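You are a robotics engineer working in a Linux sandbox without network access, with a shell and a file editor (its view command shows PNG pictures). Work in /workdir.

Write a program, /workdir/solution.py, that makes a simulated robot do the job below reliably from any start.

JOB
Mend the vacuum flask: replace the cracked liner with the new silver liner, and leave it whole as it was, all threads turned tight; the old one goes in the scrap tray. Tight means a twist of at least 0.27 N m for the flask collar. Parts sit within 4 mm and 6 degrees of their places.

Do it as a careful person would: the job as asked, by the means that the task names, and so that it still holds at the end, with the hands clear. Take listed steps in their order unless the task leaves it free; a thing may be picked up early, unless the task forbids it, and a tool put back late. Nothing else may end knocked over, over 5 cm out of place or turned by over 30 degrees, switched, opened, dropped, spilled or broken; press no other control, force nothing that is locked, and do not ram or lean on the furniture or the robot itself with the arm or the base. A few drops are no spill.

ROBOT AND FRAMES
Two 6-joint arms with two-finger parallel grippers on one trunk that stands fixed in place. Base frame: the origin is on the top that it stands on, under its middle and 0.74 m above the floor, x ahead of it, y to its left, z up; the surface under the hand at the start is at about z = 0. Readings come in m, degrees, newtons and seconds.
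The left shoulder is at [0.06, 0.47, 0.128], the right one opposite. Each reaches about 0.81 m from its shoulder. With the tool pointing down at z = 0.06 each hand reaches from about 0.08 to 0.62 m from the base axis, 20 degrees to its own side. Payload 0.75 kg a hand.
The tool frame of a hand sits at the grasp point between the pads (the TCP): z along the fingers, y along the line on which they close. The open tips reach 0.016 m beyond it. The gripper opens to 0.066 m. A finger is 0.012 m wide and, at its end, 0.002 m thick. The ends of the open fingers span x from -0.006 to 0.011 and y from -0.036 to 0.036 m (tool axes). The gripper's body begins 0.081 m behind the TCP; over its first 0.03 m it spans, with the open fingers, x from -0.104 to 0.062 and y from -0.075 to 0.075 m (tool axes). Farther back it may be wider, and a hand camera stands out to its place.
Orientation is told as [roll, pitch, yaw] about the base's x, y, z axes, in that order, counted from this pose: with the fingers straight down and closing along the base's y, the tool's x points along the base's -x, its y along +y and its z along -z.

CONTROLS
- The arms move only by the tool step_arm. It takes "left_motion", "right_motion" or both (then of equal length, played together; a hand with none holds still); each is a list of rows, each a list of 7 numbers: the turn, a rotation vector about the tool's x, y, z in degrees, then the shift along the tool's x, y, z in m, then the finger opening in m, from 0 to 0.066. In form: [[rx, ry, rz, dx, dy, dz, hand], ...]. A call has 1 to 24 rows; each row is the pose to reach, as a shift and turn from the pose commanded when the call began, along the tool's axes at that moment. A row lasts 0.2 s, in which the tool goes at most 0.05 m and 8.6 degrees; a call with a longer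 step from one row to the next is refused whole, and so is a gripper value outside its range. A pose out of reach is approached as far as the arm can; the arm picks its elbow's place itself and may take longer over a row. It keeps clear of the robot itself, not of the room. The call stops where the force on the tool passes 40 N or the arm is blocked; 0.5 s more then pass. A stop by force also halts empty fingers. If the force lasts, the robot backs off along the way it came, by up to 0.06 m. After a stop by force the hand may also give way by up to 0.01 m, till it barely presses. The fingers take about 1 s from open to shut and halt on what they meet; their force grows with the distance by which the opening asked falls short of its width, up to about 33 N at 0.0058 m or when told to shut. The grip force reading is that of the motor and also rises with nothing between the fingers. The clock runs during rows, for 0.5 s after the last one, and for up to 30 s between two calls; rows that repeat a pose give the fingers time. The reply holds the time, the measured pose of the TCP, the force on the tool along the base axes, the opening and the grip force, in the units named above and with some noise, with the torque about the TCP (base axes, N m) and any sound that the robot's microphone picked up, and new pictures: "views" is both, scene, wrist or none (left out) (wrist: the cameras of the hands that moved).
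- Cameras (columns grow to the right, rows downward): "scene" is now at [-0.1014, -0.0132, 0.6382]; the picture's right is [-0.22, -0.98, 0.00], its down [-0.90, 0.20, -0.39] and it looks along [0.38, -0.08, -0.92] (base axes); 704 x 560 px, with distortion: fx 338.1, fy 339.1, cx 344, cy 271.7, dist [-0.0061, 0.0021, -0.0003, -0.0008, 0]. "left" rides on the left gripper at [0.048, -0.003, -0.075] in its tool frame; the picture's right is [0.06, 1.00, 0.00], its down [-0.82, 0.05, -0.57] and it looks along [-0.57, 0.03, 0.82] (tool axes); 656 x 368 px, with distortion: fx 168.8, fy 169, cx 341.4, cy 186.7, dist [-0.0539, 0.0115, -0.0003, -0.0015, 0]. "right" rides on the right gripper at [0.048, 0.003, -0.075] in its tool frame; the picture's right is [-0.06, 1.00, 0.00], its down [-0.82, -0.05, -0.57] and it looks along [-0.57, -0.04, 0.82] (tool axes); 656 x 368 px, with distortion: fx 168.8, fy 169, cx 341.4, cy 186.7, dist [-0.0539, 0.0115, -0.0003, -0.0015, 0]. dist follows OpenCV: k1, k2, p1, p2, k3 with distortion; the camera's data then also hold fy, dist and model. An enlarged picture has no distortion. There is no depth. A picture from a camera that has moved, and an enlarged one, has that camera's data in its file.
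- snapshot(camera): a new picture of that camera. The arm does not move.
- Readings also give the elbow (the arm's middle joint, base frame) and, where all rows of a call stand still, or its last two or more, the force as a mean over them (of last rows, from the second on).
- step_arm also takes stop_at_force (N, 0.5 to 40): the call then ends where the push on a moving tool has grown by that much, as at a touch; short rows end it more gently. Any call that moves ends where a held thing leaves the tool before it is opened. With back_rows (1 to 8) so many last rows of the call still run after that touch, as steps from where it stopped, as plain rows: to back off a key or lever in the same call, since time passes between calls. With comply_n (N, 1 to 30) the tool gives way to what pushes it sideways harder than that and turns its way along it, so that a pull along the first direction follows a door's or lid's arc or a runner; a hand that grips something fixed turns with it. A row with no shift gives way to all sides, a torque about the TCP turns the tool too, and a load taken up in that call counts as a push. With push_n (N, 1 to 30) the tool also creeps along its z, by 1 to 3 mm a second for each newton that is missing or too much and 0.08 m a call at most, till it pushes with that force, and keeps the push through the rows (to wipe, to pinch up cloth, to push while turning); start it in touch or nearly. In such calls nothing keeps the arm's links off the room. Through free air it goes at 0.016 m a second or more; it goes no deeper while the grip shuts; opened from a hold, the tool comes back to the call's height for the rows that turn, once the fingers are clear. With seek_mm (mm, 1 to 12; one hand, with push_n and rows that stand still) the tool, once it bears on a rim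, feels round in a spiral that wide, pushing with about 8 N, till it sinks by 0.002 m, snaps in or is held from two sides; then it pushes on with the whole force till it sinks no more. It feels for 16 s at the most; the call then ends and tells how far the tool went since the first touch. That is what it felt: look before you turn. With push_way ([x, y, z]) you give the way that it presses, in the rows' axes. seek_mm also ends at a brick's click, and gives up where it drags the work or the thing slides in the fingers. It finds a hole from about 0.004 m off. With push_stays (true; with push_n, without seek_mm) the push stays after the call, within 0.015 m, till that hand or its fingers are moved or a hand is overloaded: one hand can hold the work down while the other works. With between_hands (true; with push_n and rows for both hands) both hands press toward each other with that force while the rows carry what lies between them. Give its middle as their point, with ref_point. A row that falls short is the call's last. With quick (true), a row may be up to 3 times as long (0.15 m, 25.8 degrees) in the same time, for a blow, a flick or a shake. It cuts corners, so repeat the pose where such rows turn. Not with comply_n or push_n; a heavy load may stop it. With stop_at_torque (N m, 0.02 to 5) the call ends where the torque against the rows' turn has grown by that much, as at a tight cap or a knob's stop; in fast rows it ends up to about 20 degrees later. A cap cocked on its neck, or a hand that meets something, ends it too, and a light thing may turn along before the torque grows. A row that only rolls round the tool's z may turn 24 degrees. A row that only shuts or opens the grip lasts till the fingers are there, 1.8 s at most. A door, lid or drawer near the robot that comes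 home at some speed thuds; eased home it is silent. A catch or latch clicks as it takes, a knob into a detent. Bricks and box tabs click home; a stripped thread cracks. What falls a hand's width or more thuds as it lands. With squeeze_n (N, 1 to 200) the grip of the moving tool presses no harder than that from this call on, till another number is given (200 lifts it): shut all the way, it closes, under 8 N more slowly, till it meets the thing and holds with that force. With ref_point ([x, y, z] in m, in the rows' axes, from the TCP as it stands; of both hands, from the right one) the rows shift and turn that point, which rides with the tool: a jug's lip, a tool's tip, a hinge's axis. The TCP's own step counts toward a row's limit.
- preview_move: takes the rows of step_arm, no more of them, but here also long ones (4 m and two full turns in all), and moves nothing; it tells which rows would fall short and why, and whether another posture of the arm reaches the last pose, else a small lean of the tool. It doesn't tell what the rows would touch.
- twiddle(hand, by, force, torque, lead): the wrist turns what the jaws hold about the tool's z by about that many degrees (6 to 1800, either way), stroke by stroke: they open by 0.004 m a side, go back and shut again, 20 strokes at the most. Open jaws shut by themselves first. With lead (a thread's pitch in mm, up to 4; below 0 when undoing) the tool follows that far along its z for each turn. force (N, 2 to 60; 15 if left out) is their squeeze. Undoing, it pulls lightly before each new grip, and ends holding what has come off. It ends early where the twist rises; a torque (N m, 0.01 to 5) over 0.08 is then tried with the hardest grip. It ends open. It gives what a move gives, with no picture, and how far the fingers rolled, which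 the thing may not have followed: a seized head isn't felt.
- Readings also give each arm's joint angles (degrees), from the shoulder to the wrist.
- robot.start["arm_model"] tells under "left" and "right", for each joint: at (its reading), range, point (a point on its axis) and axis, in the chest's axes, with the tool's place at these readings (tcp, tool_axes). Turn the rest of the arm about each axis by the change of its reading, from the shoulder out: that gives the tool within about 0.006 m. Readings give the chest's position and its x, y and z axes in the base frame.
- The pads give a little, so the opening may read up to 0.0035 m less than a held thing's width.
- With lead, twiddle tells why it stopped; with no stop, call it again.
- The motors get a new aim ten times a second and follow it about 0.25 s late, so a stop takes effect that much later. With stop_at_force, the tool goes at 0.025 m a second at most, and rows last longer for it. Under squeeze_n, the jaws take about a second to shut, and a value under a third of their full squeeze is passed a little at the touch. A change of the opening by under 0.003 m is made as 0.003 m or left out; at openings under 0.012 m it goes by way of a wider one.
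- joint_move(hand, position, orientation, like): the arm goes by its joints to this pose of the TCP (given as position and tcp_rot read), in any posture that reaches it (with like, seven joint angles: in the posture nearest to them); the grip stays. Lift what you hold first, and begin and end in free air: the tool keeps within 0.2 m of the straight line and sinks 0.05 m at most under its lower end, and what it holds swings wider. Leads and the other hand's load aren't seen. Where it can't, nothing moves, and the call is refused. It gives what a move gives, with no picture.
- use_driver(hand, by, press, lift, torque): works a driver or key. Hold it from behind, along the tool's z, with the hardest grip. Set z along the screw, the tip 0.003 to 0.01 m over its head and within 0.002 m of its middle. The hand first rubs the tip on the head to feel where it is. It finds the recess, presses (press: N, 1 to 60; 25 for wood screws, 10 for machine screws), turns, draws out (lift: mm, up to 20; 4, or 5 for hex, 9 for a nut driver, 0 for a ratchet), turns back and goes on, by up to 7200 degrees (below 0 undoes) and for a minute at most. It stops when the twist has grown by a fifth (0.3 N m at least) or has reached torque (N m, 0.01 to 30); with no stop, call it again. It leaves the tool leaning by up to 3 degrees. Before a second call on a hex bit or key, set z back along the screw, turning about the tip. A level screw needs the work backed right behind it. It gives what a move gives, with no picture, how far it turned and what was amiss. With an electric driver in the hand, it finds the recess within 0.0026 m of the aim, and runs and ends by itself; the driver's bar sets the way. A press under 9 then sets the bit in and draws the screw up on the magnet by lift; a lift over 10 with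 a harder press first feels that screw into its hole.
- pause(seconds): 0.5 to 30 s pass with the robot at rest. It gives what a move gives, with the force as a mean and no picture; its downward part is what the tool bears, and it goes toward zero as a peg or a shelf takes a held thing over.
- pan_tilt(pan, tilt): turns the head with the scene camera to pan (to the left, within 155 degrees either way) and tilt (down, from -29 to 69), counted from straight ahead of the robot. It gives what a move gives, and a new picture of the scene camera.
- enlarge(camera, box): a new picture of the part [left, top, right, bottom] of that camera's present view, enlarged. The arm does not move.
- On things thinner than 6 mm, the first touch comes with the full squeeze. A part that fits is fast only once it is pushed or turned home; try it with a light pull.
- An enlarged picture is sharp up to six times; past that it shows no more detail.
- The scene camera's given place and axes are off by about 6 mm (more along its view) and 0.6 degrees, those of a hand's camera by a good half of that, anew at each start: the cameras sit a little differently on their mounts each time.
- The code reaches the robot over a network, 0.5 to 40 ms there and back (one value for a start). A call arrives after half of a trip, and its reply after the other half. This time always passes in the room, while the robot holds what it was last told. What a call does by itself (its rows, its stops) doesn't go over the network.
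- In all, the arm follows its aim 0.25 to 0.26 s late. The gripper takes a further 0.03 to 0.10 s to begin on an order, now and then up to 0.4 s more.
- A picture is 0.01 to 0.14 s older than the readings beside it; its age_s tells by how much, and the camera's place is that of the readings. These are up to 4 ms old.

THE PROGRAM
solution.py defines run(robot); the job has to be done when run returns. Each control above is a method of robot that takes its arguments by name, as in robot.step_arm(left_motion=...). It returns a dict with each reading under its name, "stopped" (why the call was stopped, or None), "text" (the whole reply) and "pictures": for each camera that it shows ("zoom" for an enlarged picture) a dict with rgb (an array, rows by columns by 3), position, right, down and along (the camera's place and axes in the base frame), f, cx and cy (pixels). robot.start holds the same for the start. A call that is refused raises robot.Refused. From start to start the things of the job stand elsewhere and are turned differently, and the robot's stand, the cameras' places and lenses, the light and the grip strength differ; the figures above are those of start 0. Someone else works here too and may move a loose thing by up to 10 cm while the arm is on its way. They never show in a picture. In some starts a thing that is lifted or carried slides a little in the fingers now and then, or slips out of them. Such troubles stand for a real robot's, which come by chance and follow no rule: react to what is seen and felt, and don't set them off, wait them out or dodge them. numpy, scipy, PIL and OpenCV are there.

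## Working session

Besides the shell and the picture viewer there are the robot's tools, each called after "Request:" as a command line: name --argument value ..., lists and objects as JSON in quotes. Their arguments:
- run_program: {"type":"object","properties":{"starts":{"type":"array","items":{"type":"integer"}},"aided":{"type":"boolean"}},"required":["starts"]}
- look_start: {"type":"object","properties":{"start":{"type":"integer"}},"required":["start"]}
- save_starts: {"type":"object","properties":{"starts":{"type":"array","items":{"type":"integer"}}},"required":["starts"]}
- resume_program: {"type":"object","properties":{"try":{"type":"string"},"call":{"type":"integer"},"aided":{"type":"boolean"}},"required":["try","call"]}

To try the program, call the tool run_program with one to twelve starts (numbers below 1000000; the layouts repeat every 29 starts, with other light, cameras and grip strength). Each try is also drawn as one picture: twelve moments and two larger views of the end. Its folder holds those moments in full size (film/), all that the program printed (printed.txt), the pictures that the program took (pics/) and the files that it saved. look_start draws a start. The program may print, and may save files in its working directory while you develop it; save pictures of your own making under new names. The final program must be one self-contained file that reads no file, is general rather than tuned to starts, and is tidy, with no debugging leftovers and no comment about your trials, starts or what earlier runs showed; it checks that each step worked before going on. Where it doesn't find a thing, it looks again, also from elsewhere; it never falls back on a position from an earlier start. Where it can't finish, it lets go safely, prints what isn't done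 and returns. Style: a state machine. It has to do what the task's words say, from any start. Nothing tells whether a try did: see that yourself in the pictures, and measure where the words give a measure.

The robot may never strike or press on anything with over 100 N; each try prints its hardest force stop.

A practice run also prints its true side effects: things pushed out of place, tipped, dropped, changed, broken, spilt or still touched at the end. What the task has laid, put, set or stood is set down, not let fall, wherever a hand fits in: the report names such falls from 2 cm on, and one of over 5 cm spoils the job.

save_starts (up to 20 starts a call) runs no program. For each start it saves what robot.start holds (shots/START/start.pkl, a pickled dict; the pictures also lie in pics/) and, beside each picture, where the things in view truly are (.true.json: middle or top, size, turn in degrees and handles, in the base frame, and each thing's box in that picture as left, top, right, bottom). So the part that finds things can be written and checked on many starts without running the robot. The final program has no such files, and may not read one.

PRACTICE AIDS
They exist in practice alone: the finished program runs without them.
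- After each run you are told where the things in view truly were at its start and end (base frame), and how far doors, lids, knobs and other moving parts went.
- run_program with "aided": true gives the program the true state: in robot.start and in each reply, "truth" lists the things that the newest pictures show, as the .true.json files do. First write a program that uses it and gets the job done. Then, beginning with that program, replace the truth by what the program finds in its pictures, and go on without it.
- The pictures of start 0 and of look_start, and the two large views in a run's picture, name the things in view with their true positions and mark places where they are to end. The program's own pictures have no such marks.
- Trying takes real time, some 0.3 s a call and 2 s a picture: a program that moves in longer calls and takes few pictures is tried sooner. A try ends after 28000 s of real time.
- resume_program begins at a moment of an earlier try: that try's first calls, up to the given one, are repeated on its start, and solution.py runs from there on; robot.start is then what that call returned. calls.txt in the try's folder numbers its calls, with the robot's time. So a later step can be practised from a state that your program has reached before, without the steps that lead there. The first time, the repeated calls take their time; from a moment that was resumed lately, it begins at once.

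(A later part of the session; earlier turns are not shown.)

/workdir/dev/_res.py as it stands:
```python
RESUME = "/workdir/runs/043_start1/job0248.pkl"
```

```bash
cd /workdir && cat src/70_plan* src/80_job*; cat dev/wrap.py dev/build.sh dev/res.sh dev/lg.sh dev/p_lib.py
```

```text
# --------------------------------------------------------------------------------------
# Laying out the work
# --------------------------------------------------------------------------------------

# Where the flask stands while it is worked on, the bearing of its handle there, and how far from the
# middle of the tray, along its length, the cracked liner is to stand.
Station = namedtuple("Station", "foot handle scrap")
HANDLE_LEANS = np.array([50.0, 60.0, 70.0])


def bench_spots(room, radius, without):
    """Spots on the bench that have room for a thing of this radius, and how tight each is."""
    spots = lattice(*[np.arange(-0.66, 0.67, 0.02)] * 2, [0.0])
    spots = spots[room.from_bench_edge(spots) > radius + 0.025]
    gaps = room.distance(spots + UP * 0.015, without) - radius
    return spots[gaps > 0.015], tightness(gaps[gaps > 0.015] - 0.015)


def scrap_spot(room, offset):
    return Pose(room.tray.middle + heading(room.tray.yaw) * offset + UP * TRAY_FLOOR, UP)


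def in_the_way(spots, flask, foot, handle):
    """How much things at these spots hinder the flask on its way to foot, and the arm that holds it there."""
    lane = np.concatenate([np.linspace(flask, foot, 8), np.linspace(foot, foot + heading(handle) * 0.35, 12)])
    return np.minimum(tightness(np.linalg.norm(spots[..., None, :2] - lane[:, :2], axis=-1).min(-1) - 0.115), 4)


def handle_costs(hand, feet, handles, without):
    """For each of the leans, how hard it is to take the handle of a flask that stands like this."""
    positions, axes = hand_on_handle(feet[..., None, :], handles[..., None], HANDLE_LEANS)
    return hand.strain(hand.postures_for(positions, axes, [-0.06 * axes[..., 2]]), without)


def plan_station(room, worker, steadier):
    """The station at which both arms work most freely."""
    without = ["flask", "other arm", NEW_LINER]
    feet, costs = bench_spots(room, 0.05, without)
    postures = worker.postures_for(feet + UP * 0.175, tool_axes(bearing(feet - worker.link.shoulder)), [UP * 0.16])
    rolled = np.repeat(postures[:, :1], 5, 1)
    rolled[..., 5] = [-144, -72, 0, 72, 144]
    costs += worker.strain(np.concatenate([postures, rolled], 1), without) + np.linalg.norm(feet - room.flask.foot, axis=1)
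    costs += np.where(np.linalg.norm(feet - steadier.link.shoulder, axis=1) < 0.68, 0, np.inf)
    feet, costs = feet[np.argsort(costs)[:80]], np.sort(costs)[:80]
    toward = bearing(steadier.link.shoulder - feet)
    costs += steadier.grasp_costs(OLD_LINER, Pose(feet[:, None, None] + UP * OLD_LINER.seat, UP),
                                  toward[:, None, None] + [165, 180, 195], LEANS[:5], OLD_LINER.depth + 0.025,
                                  without).min((1, 2))
    handles = toward[:, None] + np.arange(-40, 41, 10)
    liner = room.loose[NEW_LINER].foot
    costs = costs[:, None] + [[0.2 * min(in_the_way(liner, room.flask.foot, foot, handle), 1) for handle in row]
                              for foot, row in zip(feet, handles)]
    plans = []
    for offset in (-0.05, 0.05):
        scrap = Solid.post(scrap_spot(room, offset), OLD_LINER.shape.radius + 0.01, OLD_LINER.shape.top)
        room.planned = [scrap]
        total = costs + handle_costs(steadier, feet[:, None], handles, without).min(-1)
        total += 2 * tightness(scrap.distance(feet + UP * 0.1) - 0.09)[:, None]
        plans.append((total.min(), Station(feet[least(total)[0]], handles[least(total)], offset)))
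    room.planned = []
    cost, station = min(plans, key=lambda plan: plan[0])
    if not np.isfinite(cost):
        raise Trouble("there is no place where both arms can work on the flask")
    return station


def plan_carry(hands, part, pose, spots, unfit, turn, without):
    """The easiest hand, yaw, lean and spot for moving a part; a turn of None leaves its heading free."""
    yaws, plans = bearing(pose.axis) + YAWS, []
    for hand in hands:
        taking = hand.grasp_costs(part, pose, yaws, LEANS, 0.04, without)
        setting = hand.grasp_costs(part, Pose(spots[:, None, None], UP), YAWS[::2] if turn is None else yaws + turn,
                                   LEANS, 0.04, without)
        total = taking + (setting.min(-1, keepdims=True) if turn is None else setting) + unfit[:, None, None]
        spot, lean, yaw = least(total)
        plans.append((total.min(), hand, yaws[yaw], LEANS[lean, 0], spots[spot]))
    cost, *plan = min(plans, key=lambda entry: entry[0])
    if not np.isfinite(cost):
        raise Trouble(f"neither arm can move the {part.name}")
    return plan


def plan_views(hand, flask, count):
    """Tool poses, as unlike as can be, from which the hand's camera shows the flask."""
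    yaws, leans = lattice(YAWS, [0.0, 20.0, 40.0, 60.0]).T
    axes = tool_axes(yaws, leans)
    positions = flask.foot + UP * (FLASK.shape.top - leans[:, None] / 1000) - axes[..., 2] * 0.09
    postures = hand.postures_for(positions, axes, [])
    costs = hand.strain(postures)
    if not np.isfinite(costs.min()):
        raise Trouble(f"the {hand.side} arm cannot get a view of the flask")
    wrists = np.nan_to_num(postures[:, 0, 3:]) * [1, 2, 0.6]
    chosen = [np.argmin(costs + leans / 100 + np.linalg.norm(wrists - wrists.mean(0), axis=1) / 500)]
    while len(chosen) < count:
        apart = np.linalg.norm(wrists[:, None] - wrists[chosen], axis=-1).min(1)
        chosen.append(np.argmin(3 * costs - np.minimum(apart, 90) / 100 + 0.001 * np.linalg.norm(wrists - wrists[chosen[-1]], axis=1)))
    return list(zip(positions[chosen], axes[chosen]))


# --------------------------------------------------------------------------------------
# The job
# --------------------------------------------------------------------------------------

class State(Enum):
    START = "take the arms over"
    SURVEY = "find everything on the bench"
    CALIBRATE = "learn the arms' errors"
    PLAN = "choose where to work"
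    MOVE_LINER = "stand the new liner where it is handy"
    BRING_FLASK = "bring the flask to the work place"
    STEADY = "take the flask's handle"
    TAKE_OFF = "take the topmost part off"
    SCRAP = "put the cracked liner in the scrap tray"
    PUT_ON = "put the next part in"
    RETURN_FLASK = "put the flask back"
    CHECK = "check the result"
    RECOVER = "free the hands"
    GIVE_UP = "stop safely"
    DONE = "done"


class Job:
    """The state machine.  Each state's method does one checked step and gives the next state."""
    MOST_TROUBLES = 12
    TIGHT_READING = 0.65

    def __init__(self, robot):
        self.rig, self.room = Rig(robot), Room()
        self.hands = left, right = [Hand(self.rig, side, self.room) for side in ("left", "right")]
        left.other, right.other = right, left
        self.worker = self.steadier = self.station = self.home = self.scene = None
        self.calibrated, self.steadying, self.scrapped, self.returned = [], False, False, False
        self.liner_moves = self.troubles = 0

    def run(self, state):
        while state is not State.DONE:
            try:
                state = getattr(self, state.name.lower())()
            except Trouble as trouble:
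                print(f"Could not {state.value}: {trouble}.")
                self.troubles += 1
                state = State.RECOVER if self.troubles < self.MOST_TROUBLES else State.GIVE_UP

    def next_step(self):
        """The state that follows from what is known to be where."""
        room = self.room
        if len(self.calibrated) < 2:
            return State.CALIBRATE
        if self.station is None:
            return State.PLAN
        if OLD_LINER in room.inside and CUP in room.inside and not self.steadying:
            if self.liner_moves < 3 and self.liner_is_awkward():
                return State.MOVE_LINER
            if norm(room.flask.foot - self.station.foot) > 0.02 or abs(wrap(room.handle - self.station.handle)) > 12:
                return State.BRING_FLASK
        if not self.scrapped and len(room.inside) <= 1:
            return State.SCRAP
        if self.scrapped and CUP in room.inside:
            return State.CHECK if self.returned else State.RETURN_FLASK
        if not self.steadying:
            return State.STEADY
        return State.PUT_ON if self.scrapped else State.TAKE_OFF

    # ---- states

    def start(self):
        for hand in self.hands:
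            hand.take_over()
        return State.SURVEY

    def survey(self):
        room = self.room
        for hand in self.hands:
            if not (self.steadying and hand is self.steadier):
                hand.rest()
        missing = ["flask", *(part for part in (NEW_LINER, OLD_LINER, *TOP_PARTS) if part not in room.inside)]
        for pan, tilt in ((0, 69), (30, 62), (-30, 62)):
            self.scene = scene = Survey(self.rig.look(pan, tilt), self.hands)
            room.bench = room.bench or scene.find_bench()
            if room.bench is None:
                continue
            room.walls = room.walls or scene.find_walls(room.bench)
            room.leaflet = scene.find_leaflet(room) or room.leaflet
            room.tray = scene.find_tray(room) or room.tray
            room.holder = scene.find_holder(room) or room.holder
            missing = [thing for thing in missing if not (self.find_flask() if thing == "flask" else self.find_part(thing))]
            if room.tray and not missing:
                break
        else:
            raise Trouble("not all is to be seen")
        if self.worker is None:
            self.steadier, self.worker = self.hands if room.tray.middle[1] > 0 else self.hands[::-1]
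        return self.next_step()

    def calibrate(self):
        room = self.room
        hand = self.steadier if self.calibrated else self.worker
        hand.other.rest()
        if not hand.find_own_camera():
            raise Trouble(f"the {hand.side} fingertips do not show clearly")
        place, sightings, handles = room.flask.foot, [], []
        for position, axes in plan_views(hand, room.flask, 4):
            hand.approach(position, axes, within=0.01)
            view, fit = self.fit_in_flask(hand, (CASING, COLLAR, CUP), 0.03, 5.0, 0.012, margin=0.055)
            sightings.append((hand.posture, hand.in_tool(fit.pose)))
            handles.append((view.seen_from(hand.position, hand.axes), *sightings[-1]))
            if hand.calibrate(sightings, place) > 1.8:
                raise Trouble("the looks at the flask do not agree")
            room.flask = realigned(hand.from_tool(sightings[-1][1]), FLASK.touch, UP)
        found = []
        for view, posture, pose in handles:
            position, axes = hand.link.chain(posture)[2:]
            pose = Pose(position + axes @ pose.foot, axes @ pose.axis)
            found.append(find_handle(view.carried_to(position, axes), pose, [(FLASK.shape, pose)]))
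        handle, clearness = max(found, key=lambda entry: entry[1])
        if clearness > 0.15:
            room.handle = handle
        self.calibrated.append(hand)
        hand.rest()
        return self.next_step()

    def plan(self):
        self.station = plan_station(self.room, self.worker, self.steadier)
        self.home = self.home or (self.room.flask.foot, self.room.handle)
        return self.next_step()

    def move_liner(self):
        self.liner_moves += 1
        spots, unfit = self.free_spots(NEW_LINER)
        hand, yaw, lean, spot = plan_carry(self.hands, NEW_LINER, self.room.loose[NEW_LINER], spots, unfit, None,
                                           [NEW_LINER, "other arm"])
        hand.other.rest()
        self.fetch(hand, NEW_LINER, yaw, lean)
        self.set_down(hand, spot)
        return self.next_step()

    def bring_flask(self):
        self.carry_flask(self.station.foot, self.station.handle)
        return self.next_step()

    def steady(self):
        room, hand = self.room, self.steadier
        self.worker.rest()
        costs = handle_costs(hand, room.flask.foot, np.array(room.handle), ["flask"])
        if not np.isfinite(costs.min()):
            raise Trouble("the handle is out of reach")
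        lean = HANDLE_LEANS[np.argmin(costs)]
        position, axes = hand_on_handle(room.flask.foot, room.handle, lean)
        hand.approach(position, axes, -0.06 * axes[:, 2])
        for reach in (0.02, 0.008):
            view = self.see_flask(hand, reach)
            handle, clearness = find_handle(view, room.flask, [(CASING.shape, room.flask)])
            if clearness < 0.15:
                raise Trouble("the handle does not show")
            room.handle = handle
            position, axes = hand_on_handle(room.flask.foot, handle, lean)
            hand.slide(position - 0.045 * axes[:, 2], axes, within=0.001)
        hand.slide(position, axes, within=0.001, pace=0.25)
        if not 0.007 < hand.grip(0.0) < 0.017:
            hand.grip(OPEN)
            raise Trouble("the fingers did not close on the handle")
        self.steadying = True
        return self.next_step()

    def take_off(self):
        hand, part = self.worker, self.room.inside[-1]
        spots, unfit = self.free_spots(part)
        self.draw_out(hand, part, LEANS[:1])
        self.set_down(hand, spots[np.argmin(unfit)])
        return self.next_step()

    def scrap(self):
        room, hand = self.room, self.steadier
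        self.worker.rest()
        self.let_handle_go()
        self.draw_out(hand, OLD_LINER, LEANS[:5])
        spot = scrap_spot(room, self.station.scrap)
        if hand.put(spot, TRAY_RIM, without=["tray"]) > 0.008:
            raise Trouble("the cracked liner does not come down on the tray's floor")
        room.loose[OLD_LINER] = realigned(hand.leave(), 0.0, UP)
        self.scrapped = True
        return self.next_step()

    def put_on(self):
        room, hand = self.room, self.worker
        part = [NEW_LINER, *TOP_PARTS][len(room.inside)]
        pose = room.flask.raised(part.seat)
        yaw, _ = self.best_hold(hand, part, pose, LEANS[:1], part.depth + 0.02, ["flask"])
        position, axes = hand_on(part, pose, yaw, 0.0)
        hand.approach(position, axes, UP * (room.flask_top() + 0.035 - position[2]))
        self.see_flask(hand, 0.02)
        seat = (self.see_liner(hand, 0.006) if part is SEAL else room.flask).raised(part.seat)
        self.fetch(hand, part, *self.best_hold(hand, part, room.loose[part], LEANS[:1], 0.05, [part]))
        rest = THREAD_LENGTH if part is COLLAR else 0.0
        turn_to_yaw = yaw - bearing(-hand.axes[:, 0])
        short = hand.put(seat.raised(rest), part.depth - rest, [turn_to_yaw], ["flask"])
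        if short > 0.006:
            hand.feel(hand.position + seat.axis * (part.depth + 0.01 - short), step=0.008, give=0.01)
            raise Trouble(f"the {part.name} does not go in")
        room.inside.append(part)
        if part is COLLAR:
            self.screw_on()
        hand.leave()
        if part is CUP:
            self.press_cup()
        return self.next_step()

    def return_flask(self):
        self.worker.rest()
        self.let_handle_go()
        self.carry_flask(*self.home)
< truncated lines 314-393 >
...part in room.loose:
            guess = room.loose[part]
            fit = fit_shape(hand.look(envelope(part.shape, guess, reach + 0.006)), part.shape, guess, reach,
                            1.5 if guess.tilt < 10 else 5.0, 0.003 + reach / 3)
            if fit.support < SEEN:
                raise Trouble(f"the {part.name} is not where it should be")
            room.loose[part] = realigned(fit.pose, part.touch, UP) if guess.tilt < 10 else fit.pose
            return room.loose[part]
        if part is COLLAR:
            _, fit = self.fit_in_flask(hand, (COLLAR,), min(reach, 0.012), 2.0, 0.007)
            return realigned(fit.pose.raised(part.seat), part.touch, room.flask.axis)
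        if part in (FLASK, CUP, CORK) or reach > 0.01:
            self.see_flask(hand, reach)
        return (room.flask if part in (FLASK, CUP, CORK) else self.see_liner(hand, 0.006)).raised(part.seat)

    # ---- moving things

    def free_spots(self, part):
        """Spots where the worker can stand a part out of the way, and how unfit each is."""
        room, station = self.room, self.station
        spots, unfit = bench_spots(room, part.shape.radius, [part])
        reach = np.linalg.norm((spots - self.worker.link.shoulder)[:, :2], axis=1)
        unfit += (in_the_way(spots, room.flask.foot, station.foot, station.handle) + np.linalg.norm(spots - station.foot, axis=1)
                  + 10 * np.abs(reach - np.clip(reach, 0.24, 0.42)) + ~self.scene.is_bare(spots, part.shape.radius + 0.01))
        spots, unfit = spots[np.argsort(unfit)[:40]], np.sort(unfit)[:40]
        unfit += np.sort(self.worker.grasp_costs(part, Pose(spots[:, None], UP), YAWS[::2], 0.0, 0.06, [part]))[:, 3]
        if not np.isfinite(unfit.min()):
            raise Trouble(f"there is no room for the {part.name}")
        return spots, unfit

    def liner_is_awkward(self):
        room, pose = self.room, self.room.loose[NEW_LINER]
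        return (pose.tilt > 10 or in_the_way(pose.foot, room.flask.foot, self.station.foot, self.station.handle) > 0.3
                or self.worker.grasp_costs(NEW_LINER, pose, YAWS, 0.0, 0.06, [NEW_LINER, "other arm"]).min() > 0.8)

    @staticmethod
    def best_hold(hand, part, pose, leans, rise, without):
        yaws = bearing(pose.axis) + YAWS
        costs = hand.grasp_costs(part, pose, yaws, leans, rise, without)
        if not np.isfinite(costs.min()):
            raise Trouble(f"the {hand.side} arm cannot get at the {part.name}")
        lean, yaw = least(costs)
        return yaws[yaw], leans[lean, 0]

    def fetch(self, hand, part, yaw, lean):
        """Pick a loose part up from the bench."""
        room = self.room
        hand.close_on(part, hand.reach_for(part, room.loose[part], yaw, lean, partial(self.locate, part)))
        del room.loose[part]
        hand.slide(hand.position + UP * 0.015, within=0.003, pace=0.25)
        hand.check_hold()

    def set_down(self, hand, spot):
        part = hand.part
        if hand.put(Pose(spot, UP), 0.0) > 0.006:
            raise Trouble(f"the {part.name} does not come down on the bench")
        self.room.loose[part] = realigned(hand.leave(), 0.0, UP)

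    def draw_out(self, hand, part, leans):
        """Take the topmost part off the flask."""
        room = self.room
        pose = room.flask.raised(part.seat)
        yaw, lean = self.best_hold(hand, part, Pose(pose.foot, UP), leans, part.depth + 0.025, ["flask"])
        pose = hand.reach_for(part, pose, yaw, lean, partial(self.locate, part))
        if part is COLLAR:
            self.unscrew()
        else:
            hand.close_on(part, pose)
        clear = hand.position + room.flask.axis * (part.depth + 0.012)
        room.inside.remove(part)
        if part is SEAL:
            # Squeezed any harder before it is off, the soft seal would pinch the liner's neck.
            hand.follow(hand.line(clear, hand.axes), free=False)
            hand.grip(part.close - 0.004)
        hand.feel(clear, step=0.008, give=0.03)
        hand.check_hold()

    def carry_flask(self, foot, handle):
        room = self.room
        hand, yaw, lean, _ = plan_carry(self.hands, FLASK, Pose(room.flask.foot, UP), foot[None], np.zeros(1),
                                        handle - room.handle, ["flask", "other arm"])
        hand.other.rest()
        pose = hand.reach_for(FLASK, room.flask, yaw, lean, partial(self.locate, FLASK))
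        hand.close_on(FLASK, pose)
        grip = [pose.foot + heading(room.handle) * reach + UP * height for reach, height in HANDLE_BALLS]
        hand.load = np.concatenate([hand.load, np.c_[(grip - hand.position) @ hand.axes, [0.016] * len(grip)]])
        room.flask = None
        hand.slide(hand.position + UP * 0.02, within=0.003, pace=0.25)
        hand.check_hold()
        if hand.put(Pose(foot, UP), 0.0, [handle - room.handle]) > 0.006:
            raise Trouble("the flask does not come down on the bench")
        room.flask, room.handle = realigned(hand.leave(), 0.0, UP), handle

    def let_handle_go(self):
        if self.steadying:
            self.steadier.let_go()
            self.steadying = False
            self.steadier.withdraw(0.06)

    # ---- the collar and the cup

    def grip_collar(self, spin):
        """Roll the open fingers round the collar to this wrist reading and grip it; gives its height over its seat."""
        hand = self.worker
        hand.let_go()
        hand.twist(spin - hand.posture[5])
        pose = self.locate(COLLAR, hand, 0.008)
        position, axes = hand_on(COLLAR, pose, bearing(-hand.axes[:, 0]), 0.0)
        hand.slide(position, axes, within=0.0008)
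        hand.close_on(COLLAR, pose)
        height = np.dot(pose.foot - self.room.flask.foot, pose.axis)
        self.room.flask = pose.raised(-height)
        return height - COLLAR.seat

    def unscrew(self):
        stroke = 320.0
        rise = THREAD_PITCH * stroke / 360
        for _ in range(6):
            height = self.grip_collar(stroke / 2)
            self.worker.twist(-stroke, -rise)
            if height + rise > THREAD_LENGTH + 0.0012:
                return
        raise Trouble("the collar does not come undone")

    def screw_on(self):
        hand, end = self.worker, 160.0
        for _ in range(7):
            stroke = end - hand.posture[5]
            seated = not hand.twist(stroke, THREAD_PITCH * stroke / 360, 0.6, stop_at_torque=0.3)
            height = self.grip_collar(-60.0 if seated else -end)
            if seated and height < 0.0015:
                break
        else:
            raise Trouble("the collar does not run down its thread")
        for _ in range(20):
            hand.send(hand.aim[None] + [0, 0, 0, 0, 0, 3.0])
            if hand.reading("moment") @ -hand.axes[:, 2] >= self.TIGHT_READING:
                self.room.flask = Pose(at_height(hand.from_tool(hand.hold).foot, self.room.flask.foot[2]), UP)
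                return
        raise Trouble("the collar does not come tight")

    def press_cup(self):
        hand = self.worker
        hand.grip(0.02)
        top = self.room.flask.at(FLASK.shape.top) - hand.axes @ [0.003, 0, TIP]
        hand.slide(top + UP * 0.006, within=0.002)
        for _ in range(18):
            reply = hand.lean_on(0.003)
            if "snap" in reply["text"] or norm(hand.reading("ft_force")) > 35:
                break
        hand.relax()
        hand.feel(top + UP * 0.02, step=0.02, give=0.02)
        hand.grip(OPEN)


def run(robot):
    Job(robot).run(State.START)


# ======================= development wrapper (never in the final file) =======================
import pickle, time, traceback
np.set_printoptions(precision=1, suppress=True, linewidth=200)
_LOG = open("log.txt", "w")
_S = {"n": 0, "pic": 0, "t": 0.0, "truth": None, "reply": None}
def log(*a):
    print(f"[{_S['n']} t={_S['t']:.0f}]", *a, file=_LOG, flush=True)
def mm(v): return np.array(v) * 1000
_call = Rig.call
def _logged(self, control, **k):
    try:
        r = _call(self, control, **k)
    except Trouble as e:
        log("REFUSED", control, e); raise
    _S["n"] += 1; _S["t"] = r.get("time_s", _S["t"]); _S["reply"] = r
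    if r.get("truth"): _S["truth"] = r["truth"]
    h = k.get("hand") or next((s for s in ("left", "right") if s + "_motion" in k), None)
    if h:
        rows = k.get(h + "_motion") or [[0] * 7]
        extra = " | ".join(x for x in r["text"].split("\n") if not x.startswith(("left_", "right_", "chest", "head", "time_s")) and "joints allow" not in x)
        log(f"  {h[0].upper()} {len(rows)}r p={mm(r[h+'_position'])} q={np.delete(r[h+'_joint angles'],2)} F={r[h+'_ft_force']} Mz={r[h+'_moment'][2]} gap={r[h+'_finger_gap']*1000:.1f}/{r[h+'_gripper_force']:.0f}",
            {a: b for a, b in k.items() if not a.endswith("_motion")} or "", r["stopped"] or "", extra[:160])
    return r
Rig.call = _logged
_fit = fit_shape
def fit_shape(view, shape, guess, *a, **k):
    f = _fit(view, shape, guess, *a, **k)
    _S["pic"] += 1
    hgt = shape.top
    log(f"  fit#{_S['pic']} {'+'.join(str(c) for c, _ in shape.pieces)} top={mm(f.pose.at(hgt))} d={mm(f.pose.at(hgt)-guess.at(hgt))} ax={np.degrees(f.pose.axis[:2])} sup={f.support:.2f} sc={f.score:.2f}")
    im = np.clip(view.rgb * 1.3, 0, 255).astype(np.uint8)
    line = outline_in(view, shape, f.pose, k.get("blockers", ()))
    for p in line.pixels: cv2.circle(im, tuple(np.round(p * 16).astype(int)), 14, (0, 255, 255), -1, cv2.LINE_AA, 4)
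    cv2.putText(im, f"#{_S['pic']} {f.support:.2f}", (5, 25), 0, 0.8, (255, 255, 0), 2)
    cv2.imwrite(f"fit{_S['pic']:03d}.jpg", im[..., ::-1])
    state = {a: b for a, b in view.__dict__.items() if a not in ("_made", "rgb", "hidden")}
    state["jpg"] = cv2.imencode(".jpg", view.rgb.astype(np.uint8), [cv2.IMWRITE_JPEG_QUALITY, 97])[1]
    state["mask"] = cv2.imencode(".png", view.hidden.astype(np.uint8))[1]
    pickle.dump(dict(view=state, pieces=shape.pieces, guess=tuple(guess), a=a, k={x: y for x, y in k.items() if x != "blockers"},
                     blockers=[(s.pieces, tuple(p)) for s, p in k.get("blockers", ())], fit=(tuple(f.pose), f.support)), open(f"fit{_S['pic']:03d}.pkl", "wb"))
    return f
_STEPS = []
def _state(name):
    f = getattr(Job, name)
    def g(self, *a):
        log(f"== {name.upper()} inside={[p.name for p in self.room.inside]}" + (f" station={mm(self.station.foot)} {self.station.handle:.0f}" if self.station and name == "bring_flask" else ""))
        if name != "next_step":
            try: _snapshot(self, name)
            except Exception as e: log("nosnap", e)
        try:
            return f(self, *a)
        except Trouble as e:
            log("!! TROUBLE", e); raise
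    setattr(Job, name, g)
_PARTS = {p.name: p for p in (CASING, OLD_LINER, NEW_LINER, SEAL, COLLAR, CORK, CUP, FLASK)}
def _snapshot(job, name):
    import gzip
    class P(pickle.Pickler):
        def persistent_id(self, o):
            if o is job.rig.robot: return ("robot",)
            if o is job.rig.readings: return ("readings", {k: v for k, v in o.items() if k not in ("pictures", "truth")})
            if isinstance(o, Part): return ("part", o.name)
            if isinstance(o, State): return ("state", o.name)
            if isinstance(o, type) and globals().get(o.__name__) is o and o.__module__ == Job.__module__: return ("class", o.__name__)
            if isinstance(o, np.ndarray) and o.size > 100000 and o.dtype == np.float32: return ("half", o.astype(np.float16))
            if isinstance(o, dict) and o and all(isinstance(v, np.ndarray) and v.size > 100000 for v in o.values()): return ("empty",)
    with gzip.open(f"job{_S['n']:04d}.pkl", "wb", compresslevel=1) as f:
        P(f).dump((job, name, _S["n"], _S["pic"]))
def _restore(path, robot):
    import gzip
    class U(pickle.Unpickler):
        def persistent_load(self, i):
            return {"robot": lambda: robot, "readings": lambda: i[1], "part": lambda: _PARTS[i[1]], "state": lambda: State[i[1]],
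                    "class": lambda: globals()[i[1]], "half": lambda: i[1].astype(np.float32), "empty": dict}[i[0]]()
    job, name, _S["n"], _S["pic"] = U(gzip.open(path)).load()
    for h in job.hands: h.__dict__.setdefault("soft_load", False)
    return job, name
RESUME, PROBE = None, None
for _n in State:
    if _n is not State.DONE: _state(_n.name.lower())
def _note(cls, name, fmt):
    f = getattr(cls, name)
    def g(self, *a, **k):
        r = f(self, *a, **k)
        log(f" > {name}", fmt(self, a, r)); return r
    setattr(cls, name, g)
_note(Arm, "calibrate", lambda s, a, r: f"{r:.2f} {s.link.offsets}")
_note(Arm, "feel", lambda s, a, r: f"short {r*1000:.1f} off {mm(s.position - a[0])}")
_note(Hand, "check_hold", lambda s, a, r: f"{s.part.name} touch@{mm(s.hold.at(s.part.touch))} tilt {np.degrees(s.hold.axis[:2])}")
_note(Hand, "put", lambda s, a, r: f"short {r*1000:.1f} target {mm(a[0].foot)}")
_note(Job, "grip_collar", lambda s, a, r: f"height {r*1000:.1f}")
_fh = find_handle
def find_handle(*a):
    r = _fh(*a); log("  handle %.0f q=%.2f" % r); return r
_run = run
def run(robot):
    t0 = time.process_time()
    try:
        if RESUME:
            job, name = _restore(RESUME, robot)
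            PROBE(job) if PROBE else job.run(State[name.upper()])
        else: _run(robot)
    except Exception: log(traceback.format_exc()); print("EXC", traceback.format_exc()[-300:])
    log("cpu", round(time.process_time() - t0))
#!/bin/bash
# build.sh final | build.sh dev [extra files...]
cd /workdir
if [ "$1" = final ]; then cat src/*.py > solution.py; else shift; cat src/*.py dev/wrap.py "$@" > solution.py; fi
python3 -m py_compile solution.py && (python3 -m pyflakes solution.py 2>/dev/null | head -20); wc -l solution.py
#!/bin/bash
# res.sh RUN CALL [probe.py] : build a dev solution that resumes from that snapshot
cd /workdir; printf 'RESUME = "/workdir/runs/%s/job%04d.pkl"\n' $1 $2 > dev/_res.py; dev/build.sh dev dev/_res.py $3
#!/bin/bash
# lg.sh RUN [from to] : condensed log; with a range, every line of those calls
f=/workdir/runs/$1/log.txt
if [ -z "$2" ]; then grep -v -E '^\[[0-9]+ t=[0-9]+\]   [LR] [0-9]+r' $f | sed -E 's/ t=[0-9]+\]/]/; s/cream\+red/cas/; s/ +/ /g; s/\[ /[/g' | cut -c1-150
else awk -v a=$2 -v b=$3 '{n=substr($1,2)+0} n>=a&&n<=b' $f | sed -E 's/cream\+red/cas/; s/ +/ /g; s/\[ /[/g' | cut -c1-${4:-170}; fi
def tr(h, tag="", *names):
    r = h.rig.call("snapshot", camera=h.side)
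    out = []
    for t in r.get("truth") or []:
        if any(n in t["name"] for n in names or ("seal", "cracked")) and "centre" in t:
            out.append(f"{t['name'][:4]} {[round(v*1000) for v in t['centre']]}" + (f" sz{[round(v*1000) for v in t['size'][:2]]}" if "seal" in t["name"] else "") + f" t{t['tilt']}")
    print(f"{tag} z={h.reading('position')[2]*1000:.1f} Fz={h.reading('ft_force')[2]} gap={h.gap*1000:.1f}/{h.reading('gripper_force')}", "|".join(out), flush=True)
    return r
def go(h, dz, pace=0.25, **o):
    h.follow(h.line(h.position + UP * dz, h.axes), pace, free=False, **o)
```

```bash
cd /workdir && sed -n 85,190p src/20_vision.py
```

```text
        """Leave out the part of the picture that a convex body with these corners covers."""
        pixels = np.clip(self.project(points), -5000, 5000).astype(np.int32)
        cv2.fillConvexPoly(self.hidden, cv2.convexHull(pixels), 1.0)

    def _once(self, key, make):
        if key not in self._made:
            self._made[key] = make()
        return self._made[key]

    def blurred(self, sigma):
        sigma = round(float(sigma), 1)
        return self._once(sigma, lambda: cv2.GaussianBlur(self.rgb, (0, 0), sigma))

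    def sample(self, pixels, sigma=1.0):
        return sample(self.blurred(sigma), pixels)

    def colour_map(self, colour):
        return self._once(("colour", colour), lambda: self.likeness(self.blurred(1.0), colour).astype(np.float32))

    def edge_map(self, sigma):
        """Thin edges as (cos, sin) of twice their direction, spread sigma pixels wide; faint ones count too."""
        def thin_edges():
            rgb = self.blurred(self.grain)
            layers = np.dstack([np.log(rgb.mean(-1) + 10), 0.8 * chroma(rgb + 6)])
            down, right = np.gradient(layers, axis=(0, 1))
            doubled = np.sum((right + 1j * down) ** 2, -1)
            slope = np.sqrt(np.abs(doubled)).astype(np.float32)
            way = np.dstack([np.cos(np.angle(doubled) / 2), np.sin(np.angle(doubled) / 2)])
            here = np.dstack(np.meshgrid(np.arange(self.width), np.arange(self.height)))
            crest = (slope >= sample(slope, here + way)) & (slope > sample(slope, here - way)) & (self.hidden == 0)
            doubled *= crest / (slope ** 2 + (2.5 * np.median(slope) + 0.002) ** 2)
            return np.dstack([doubled.real, doubled.imag]).astype(np.float32)

        return self._once(("edges", sigma), lambda: 2.5 * sigma * cv2.GaussianBlur(
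            self._once("edges", thin_edges), (0, 0), sigma))

    def likeness(self, rgb, colour):
        """How well colours match a named one, from 0 to 1; the black gripper matches none."""
        if colour is None:
            return np.ones(rgb.shape[:-1])
        reds, blues, least = COLOURS[colour]
        c = chroma(rgb) - self.cast
        miss = np.hypot(c[..., 0] - np.clip(c[..., 0], *reds), c[..., 1] - np.clip(c[..., 1], *blues))
        return np.clip((rgb.max(-1) / least - 0.7) / 0.5, 0, 1) * np.exp(-(miss / 0.08) ** 2)


def sample(image, pixels):
    """Bilinear look-up of an array of pixel positions of any shape."""
    flat = np.asarray(pixels, np.float32).reshape(-1, 2)
    padded = np.resize(flat, (len(flat) // 1024 + 1, 1024, 2))
    values = cv2.remap(image, padded, None, cv2.INTER_LINEAR, borderMode=cv2.BORDER_REPLICATE)
    return values.reshape((-1,) + image.shape[2:])[:len(flat)].reshape(np.shape(pixels)[:-1] + image.shape[2:])


class Shape:
    """A solid of revolution.

    Each piece is (colour, section), the section being a polygon of (radius, height) corners
    that runs anticlockwise.  A corner with a third number is an edge seen in pictures; the
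    number is its weight where both of its faces show.  The sides of walls follow from the view.
    """
    CELL = 0.0004

    def __init__(self, *pieces):
        self.pieces = pieces
        corners = np.array([c[:2] for _, section in pieces for c in section])
        self.radius, self.top = corners.max(0)
        self.bottom = corners[:, 1].min()
        grid = np.zeros((int((self.top - self.bottom) / self.CELL) + 5, int(self.radius / self.CELL) + 5), np.uint8)
        for _, section in pieces:
            polygon = (np.array([c[:2] for c in section]) - [0, self.bottom]) / self.CELL + [0, 2]
            cv2.fillPoly(grid, [np.round(polygon * 16).astype(np.int32)], 1, shift=4)
        self.solid = cv2.erode(grid, np.ones((3, 3), np.uint8)) > 0

    def raised(self, height):
        return Shape(*[(colour, [(c[0], c[1] + height, *c[2:]) for c in section]) for colour, section in self.pieces])

    def hides(self, points, eye):
        """Whether the solid lies between the points and the eye (all in its own frame)."""
        way = unit(eye - points)
        steps = np.concatenate([np.arange(0.001, 0.02, 0.0007), np.arange(0.02, 0.3, 0.0015)])
        trail = points[:, None] + way[:, None] * steps[:, None]
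        col = np.round(np.hypot(trail[..., 0], trail[..., 1]) / self.CELL).astype(int)
        row = np.round((trail[..., 2] - self.bottom) / self.CELL).astype(int) + 2
        rows, cols = self.solid.shape
        return self.solid[np.clip(row, 0, rows - 1), np.minimum(col, cols - 1)].any(1)

    def outline(self, eye, spacing):
        """Visible edge points with their tangents, outward ways, weights and colours."""
        found = []
        for colour, section in self.pieces:
            for i, corner in enumerate(section):
                before, here, after = (np.array(section[(i + k) % len(section)][:2]) for k in (-1, 0, 1))
                if len(corner) > 2:
                    found.append((*self._rim(before, here, after, eye, spacing, corner[2]), colour))
                if after[1] - here[1] > 0.002 and min(here[0], after[0]) > 0:
                    found.append((*self._sides(here, after, eye, spacing), colour))
        points, tangents, outward, weights = (np.concatenate([f[k] for f in found]) for k in range(4))
        colours = np.concatenate([[f[4]] * len(f[0]) for f in found])
        weights *= np.linalg.norm(np.cross(tangents, unit(eye - points)), axis=-1)
        keep = weights > 0
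        keep[keep] = ~self.hides(points[keep] + outward[keep] * 0.0004, eye)
        return points[keep], tangents[keep], outward[keep], weights[keep], colours[keep]

    @staticmethod
    def _rim(before, here, after, eye, spacing, crease):
```

```bash
cd /workdir && sed -n 205,300p src/80_job.py
```

```text
            self.screw_on()
        hand.leave()
        if part is CUP:
            self.press_cup()
        return self.next_step()

    def return_flask(self):
        self.worker.rest()
        self.let_handle_go()
        self.carry_flask(*self.home)
        self.returned = True
        return self.next_step()

    def check(self):
        for hand in self.hands:
            hand.rest()
        print("The flask is mended.")
        return State.DONE

    def recover(self):
        return State.GIVE_UP

    def give_up(self):
        print("Not done.")
        return State.DONE

    # ---- finding things with the scene camera

    def closer_look(self, shape, guess, lean):
        """Fit a shape that rests on the bench in an enlarged picture; gives the view, and the fit moved onto the bench."""
        view = self.rig.zoom("scene", self.scene.view, envelope(shape, guess, 0.05))
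        view.cast = self.scene.view.cast
        fit = fit_shape(view, shape, guess, 0.015, lean, 0.01)
        return view, fit

    def onto_bench(self, shape, pose, like):
        middle = self.scene.view.on_level(self.scene.view.project(pose.at(shape.top / 2)), like.at(shape.top / 2)[2])
        axis = unit(pose.axis * [1, 1, 0]) if abs(like.axis[2]) < 0.5 else like.axis
        return Pose(middle - axis * shape.top / 2, axis)

    def find_flask(self):
        room = self.room
        shape = stacked(CASING, *(part for part in room.inside if part in TOP_PARTS))
        for guess in self.scene.scan(room, shape, STANDING, ["flask"], 3):
            view, fit = self.closer_look(shape, guess, 1.0)
            if fit.support > SEEN:
                room.flask = self.onto_bench(shape, fit.pose, guess)
                handle, clearness = find_handle(view, fit.pose, [(shape, fit.pose)])
                room.handle = handle if clearness > 0.15 else bearing(room.flask.foot - view.origin)
                return True
        return False

    def find_part(self, part):
        room, shape = self.room, part.shape
        for attitudes, lean, enough in ((STANDING, 1.0, 0.7), (lying(shape), 6.0, 0.6)):
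            for guess in self.scene.scan(room, shape, attitudes, [part, "tray"], 4):
                _, fit = self.closer_look(shape, guess, lean)
                if fit.support > enough:
                    room.loose[part] = self.onto_bench(shape, fit.pose, guess)
                    return True
        return False

    # ---- seeing things with a hand's camera

    def fit_in_flask(self, hand, parts, reach, lean, rise, margin=0.0):
        """Fit some of the flask's parts together; the pose is told as that of the flask's foot."""
        room, shape = self.room, stacked(*parts)
        others = [part for part in (CASING, *room.inside) if part not in parts]
        view = hand.look(envelope(shape, room.flask, max(reach + 0.006, margin)))
        fit = fit_shape(view, shape, room.flask, reach, lean, rise,
                        blockers=[(stacked(*others), room.flask)] if others and COLLAR not in parts else ())
        if fit.support < SEEN:
            raise Trouble(f"the {parts[-1].name} is not where it should be")
        return view, fit

    def see_flask(self, hand, reach):
        inside = self.room.inside
        parts = (CASING, COLLAR, inside[-1]) if CORK in inside else (CASING, COLLAR) if COLLAR in inside else (CASING,)
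        view, fit = self.fit_in_flask(hand, parts, reach, 1.0, 0.003)
        self.room.flask = fit.pose
        return view

    def see_liner(self, hand, reach):
        _, fit = self.fit_in_flask(hand, tuple(self.room.inside), reach, 1.0, 0.003)
        return realigned(fit.pose, SEAL.seat + 0.02, self.room.flask.axis)

    def locate(self, part, hand, reach):
        """Look where a part is, loose or topmost in the flask."""
        room = self.room
        if part in room.loose:
            guess = room.loose[part]
            fit = fit_shape(hand.look(envelope(part.shape, guess, reach + 0.006)), part.shape, guess, reach,
                            1.5 if guess.tilt < 10 else 5.0, 0.003 + reach / 3)
            if fit.support < SEEN:
                raise Trouble(f"the {part.name} is not where it should be")
            room.loose[part] = realigned(fit.pose, part.touch, UP) if guess.tilt < 10 else fit.pose
```

```bash
cd /workdir && dev/lg.sh 041_start0 | grep -n -E '==|grip_collar' | cut -c1-110; for s in 0 6; do echo "-- $s"; awk '/== PUT_ON inside=\[.new liner., .seal.\]/{f=1} /== PUT_ON inside=\[.new liner., .seal., .collar.\]/{f=0} f' runs/041_start$s/log.txt | grep -E 'torque|grip_collar| 1r ' | sed -E 's/ +/ /g; s/\[ /[/g; s/p=\[[^]]*\]//; s/q=\[[^]]* ([-0-9.]+) ?\]/s=\1/' | cut -c1-130 | tail -42; done
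```

```text
1:[0] == START inside=['cracked liner', 'seal', 'collar', 'cork', 'cup']
2:[2] == SURVEY inside=['cracked liner', 'seal', 'collar', 'cork', 'cup']
6:[7] == CALIBRATE inside=['cracked liner', 'seal', 'collar', 'cork', 'cup']
19:[17] == CALIBRATE inside=['cracked liner', 'seal', 'collar', 'cork', 'cup']
32:[28] == PLAN inside=['cracked liner', 'seal', 'collar', 'cork', 'cup']
33:[28] == BRING_FLASK inside=['cracked liner', 'seal', 'collar', 'cork', 'cup'] station=[120. -120. 0.] 56
44:[57] == STEADY inside=['cracked liner', 'seal', 'collar', 'cork', 'cup']
49:[71] == TAKE_OFF inside=['cracked liner', 'seal', 'collar', 'cork', 'cup']
61:[105] == TAKE_OFF inside=['cracked liner', 'seal', 'collar', 'cork']
73:[135] == TAKE_OFF inside=['cracked liner', 'seal', 'collar']
78:[154] > grip_collar height 0.1
80:[163] > grip_collar height 4.3
82:[175] > grip_collar height 8.0
91:[203] == TAKE_OFF inside=['cracked liner', 'seal']
104:[232] == SCRAP inside=['cracked liner']
117:[304] == STEADY inside=[]
122:[321] == PUT_ON inside=[]
136:[379] == PUT_ON inside=['new liner']
149:[419] == PUT_ON inside=['new liner', 'seal']
163:[468] > grip_collar height 5.3
165:[478] > grip_collar height 1.9
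167:[492] > grip_collar height -2.0
169:[504] == PUT_ON inside=['new liner', 'seal', 'collar']
181:[541] == PUT_ON inside=['new liner', 'seal', 'collar', 'cork']
194:[594] == RETURN_FLASK inside=['new liner', 'seal', 'collar', 'cork', 'cup']
205:[627] == CHECK inside=['new liner', 'seal', 'collar', 'cork', 'cup']
-- 0
[432 t=722] R 1r  s=-21.7 F=[0.6, 1.1, 10.9] Mz=-0.02 gap=48.8/32 
[457 t=766] R 21r  s=70.8 F=[-0.4, -2.0, 0.3] Mz=0.09 gap=48.8/33 {'stop_at_torque': 0.3} 
[458 t=771] R 21r  s=160.1 F=[1.2, 0.3, 4.3] Mz=0.09 gap=48.8/32 {'stop_at_torque': 0.3} 
[460 t=773] R 1r  s=160.1 F=[1.0, 3.0, 1.0] Mz=0.05 gap=65.8/0 
[468 t=790] R 1r  s=-159.8 F=[-0.3, -0.7, 3.3] Mz=0.02 gap=47.8/33 
[468 t=790] > grip_collar height 5.3
[469 t=796] R 24r  s=-48.5 F=[0.3, 2.0, 0.0] Mz=0.12 gap=47.8/33 {'stop_at_torque': 0.3} 
[470 t=801] R 23r  s=61. F=[1.0, 4.2, 4.2] Mz=0.08 gap=47.8/33 {'stop_at_torque': 0.3} 
[471 t=806] R 23r  s=159.8 F=[-0.4, 1.6, 3.6] Mz=0.06 gap=47.8/33 {'stop_at_torque': 0.3} 
[473 t=808] R 1r  s=159.9 F=[-0.2, -1.6, -2.3] Mz=0.03 gap=65.8/0 
[478 t=822] R 1r  s=-159.9 F=[1.8, 7.0, 2.4] Mz=-0.01 gap=48.8/33 
[478 t=822] > grip_collar height 1.9
[479 t=827] R 24r  s=-48.7 F=[1.5, 9.3, -0.4] Mz=0.06 gap=48.8/33 {'stop_at_torque': 0.3} 
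[480 t=832] R 23r  s=49.7 F=[-0.1, -1.5, -0.8] Mz=-0.3 gap=48.8/33 {'stop_at_torque': 0.3} stopped in row 22 (right hand): the tor
[482 t=834] R 1r  s=49. F=[0.5, 0.8, -1.7] Mz=-0.02 gap=65.8/0 
[492 t=850] R 1r  s=-60.9 F=[1.1, 4.8, 0.0] Mz=0.0 gap=48.7/33 
[492 t=850] > grip_collar height -2.0
[493 t=851] R 1r  s=-60.1 F=[1.8, 7.1, 4.4] Mz=0.51 gap=48.7/33 
[494 t=852] R 1r  s=-57.1 F=[0.1, 6.5, -0.2] Mz=0.48 gap=48.7/33 
[495 t=852] R 1r  s=-54.1 F=[-0.4, 7.1, 0.1] Mz=0.54 gap=48.7/33 
[496 t=853] R 1r  s=-51.3 F=[-0.9, 6.2, 0.3] Mz=0.52 gap=48.7/33 
[497 t=854] R 1r  s=-48.1 F=[-0.3, 8.0, 0.7] Mz=0.63 gap=48.7/33 
[498 t=854] R 1r  s=-46.2 F=[-1.1, 8.8, 1.1] Mz=0.78 gap=48.7/33 
[500 t=857] R 1r  s=-46.2 F=[-0.5, 0.1, -1.8] Mz=-0.05 gap=65.8/0 
-- 6
[407 t=680] R 1r  s=37.8 F=[-0.5, -0.6, 6.4] Mz=0.02 gap=48.1/33 
[433 t=722] R 15r  s=105.3 F=[0.9, 0.2, 7.0] Mz=0.1 gap=48.1/32 {'stop_at_torque': 0.3} 
[434 t=726] R 14r  s=159.9 F=[0.6, -0.5, 9.1] Mz=0.13 gap=48.1/33 {'stop_at_torque': 0.3} 
[436 t=728] R 1r  s=159.9 F=[-0.2, -0.7, -1.4] Mz=0.01 gap=65.9/0 
[443 t=744] R 1r  s=-160.4 F=[-1.5, -4.5, 0.8] Mz=-0.02 gap=48.6/33 
[443 t=744] > grip_collar height 5.6
[444 t=750] R 24r  s=-48.9 F=[0.7, 2.4, 4.8] Mz=0.1 gap=48.6/33 {'stop_at_torque': 0.3} 
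[445 t=755] R 23r  s=60.7 F=[0.4, -1.4, 3.2] Mz=0.1 gap=48.6/33 {'stop_at_torque': 0.3} 
[446 t=760] R 23r  s=159.9 F=[0.5, -0.9, 6.5] Mz=0.07 gap=48.6/33 {'stop_at_torque': 0.3} 
[448 t=762] R 1r  s=159.9 F=[-1.1, 0.1, -1.5] Mz=0.0 gap=65.5/0 
[458 t=782] R 1r  s=-160.2 F=[-1.2, -3.8, 0.4] Mz=0.0 gap=48.6/33 
[458 t=782] > grip_collar height 2.3
[459 t=788] R 24r  s=-48.7 F=[-0.2, 1.3, 1.2] Mz=0.04 gap=48.6/33 {'stop_at_torque': 0.3} 
[460 t=793] R 23r  s=60.6 F=[0.4, -2.7, 3.0] Mz=0.06 gap=48.6/33 {'stop_at_torque': 0.3} 
[461 t=796] R 23r  s=114.1 F=[0.2, 0.1, 1.0] Mz=-0.21 gap=48.6/33 {'stop_at_torque': 0.3} stopped in row 12 (right hand): the torq
[463 t=799] R 1r  s=112.8 F=[-0.2, 0.7, -1.2] Mz=-0.01 gap=65.5/0 
[471 t=813] R 1r  s=-61. F=[1.3, 0.9, 9.4] Mz=0.02 gap=48.8/33 
[471 t=813] > grip_collar height -1.0
[472 t=813] R 1r  s=-59.7 F=[1.4, 0.6, 9.3] Mz=0.49 gap=48.8/33 
[473 t=814] R 1r  s=-56.8 F=[0.5, 1.7, 4.3] Mz=0.53 gap=48.8/33 
[474 t=815] R 1r  s=-53.7 F=[1.9, 4.1, 10.2] Mz=0.56 gap=48.8/33 
[475 t=816] R 1r  s=-50.6 F=[0.7, 2.8, 6.4] Mz=0.53 gap=48.8/33 
[476 t=816] R 1r  s=-48.1 F=[-0.8, 2.2, 5.1] Mz=0.49 gap=48.8/34 
[477 t=817] R 1r  s=-44.3 F=[-0.6, 0.1, 5.9] Mz=0.46 gap=48.8/32 
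[478 t=818] R 1r  s=-40.8 F=[-0.7, -0.6, 6.4] Mz=0.27 gap=48.3/31 
[479 t=819] R 1r  s=-38.2 F=[-1.6, 3.1, 4.8] Mz=0.47 gap=48.1/30 
[480 t=819] R 1r  s=-35.6 F=[-1.3, 1.6, 4.9] Mz=0.45 gap=47.9/30 
[481 t=820] R 1r  s=-32.8 F=[-1.2, 1.2, 5.4] Mz=0.49 gap=47.9/29 
[482 t=821] R 1r  s=-30. F=[-1.7, 0.3, 5.0] Mz=0.53 gap=47.9/30 
[483 t=822] R 1r  s=-26.9 F=[-1.9, 0.4, 4.2] Mz=0.59 gap=47.9/30 
[484 t=822] R 1r  s=-23.9 F=[-1.4, -1.8, 6.6] Mz=0.52 gap=47.7/30 
[485 t=823] R 1r  s=-20. F=[-2.8, -1.4, 9.1] Mz=0.26 gap=46.9/26 
[486 t=824] R 1r  s=-16.7 F=[-2.6, 1.5, 12.3] Mz=0.3 gap=46.4/31 
[487 t=825] R 1r  s=-14.4 F=[-2.8, 0.2, 12.4] Mz=0.37 gap=46.0/30 
[488 t=826] R 1r  s=-11.9 F=[-2.2, 0.5, 11.3] Mz=0.53 gap=45.8/29 
[489 t=827] R 1r  s=-8.8 F=[-4.0, -3.7, 6.5] Mz=0.48 gap=45.4/29 
[490 t=828] R 1r  s=-6. F=[-3.2, 0.0, 10.1] Mz=0.61 gap=45.2/28 
[491 t=829] R 1r  s=-0.7 F=[-4.3, -5.0, 5.1] Mz=-0.02 gap=39.3/33 
```

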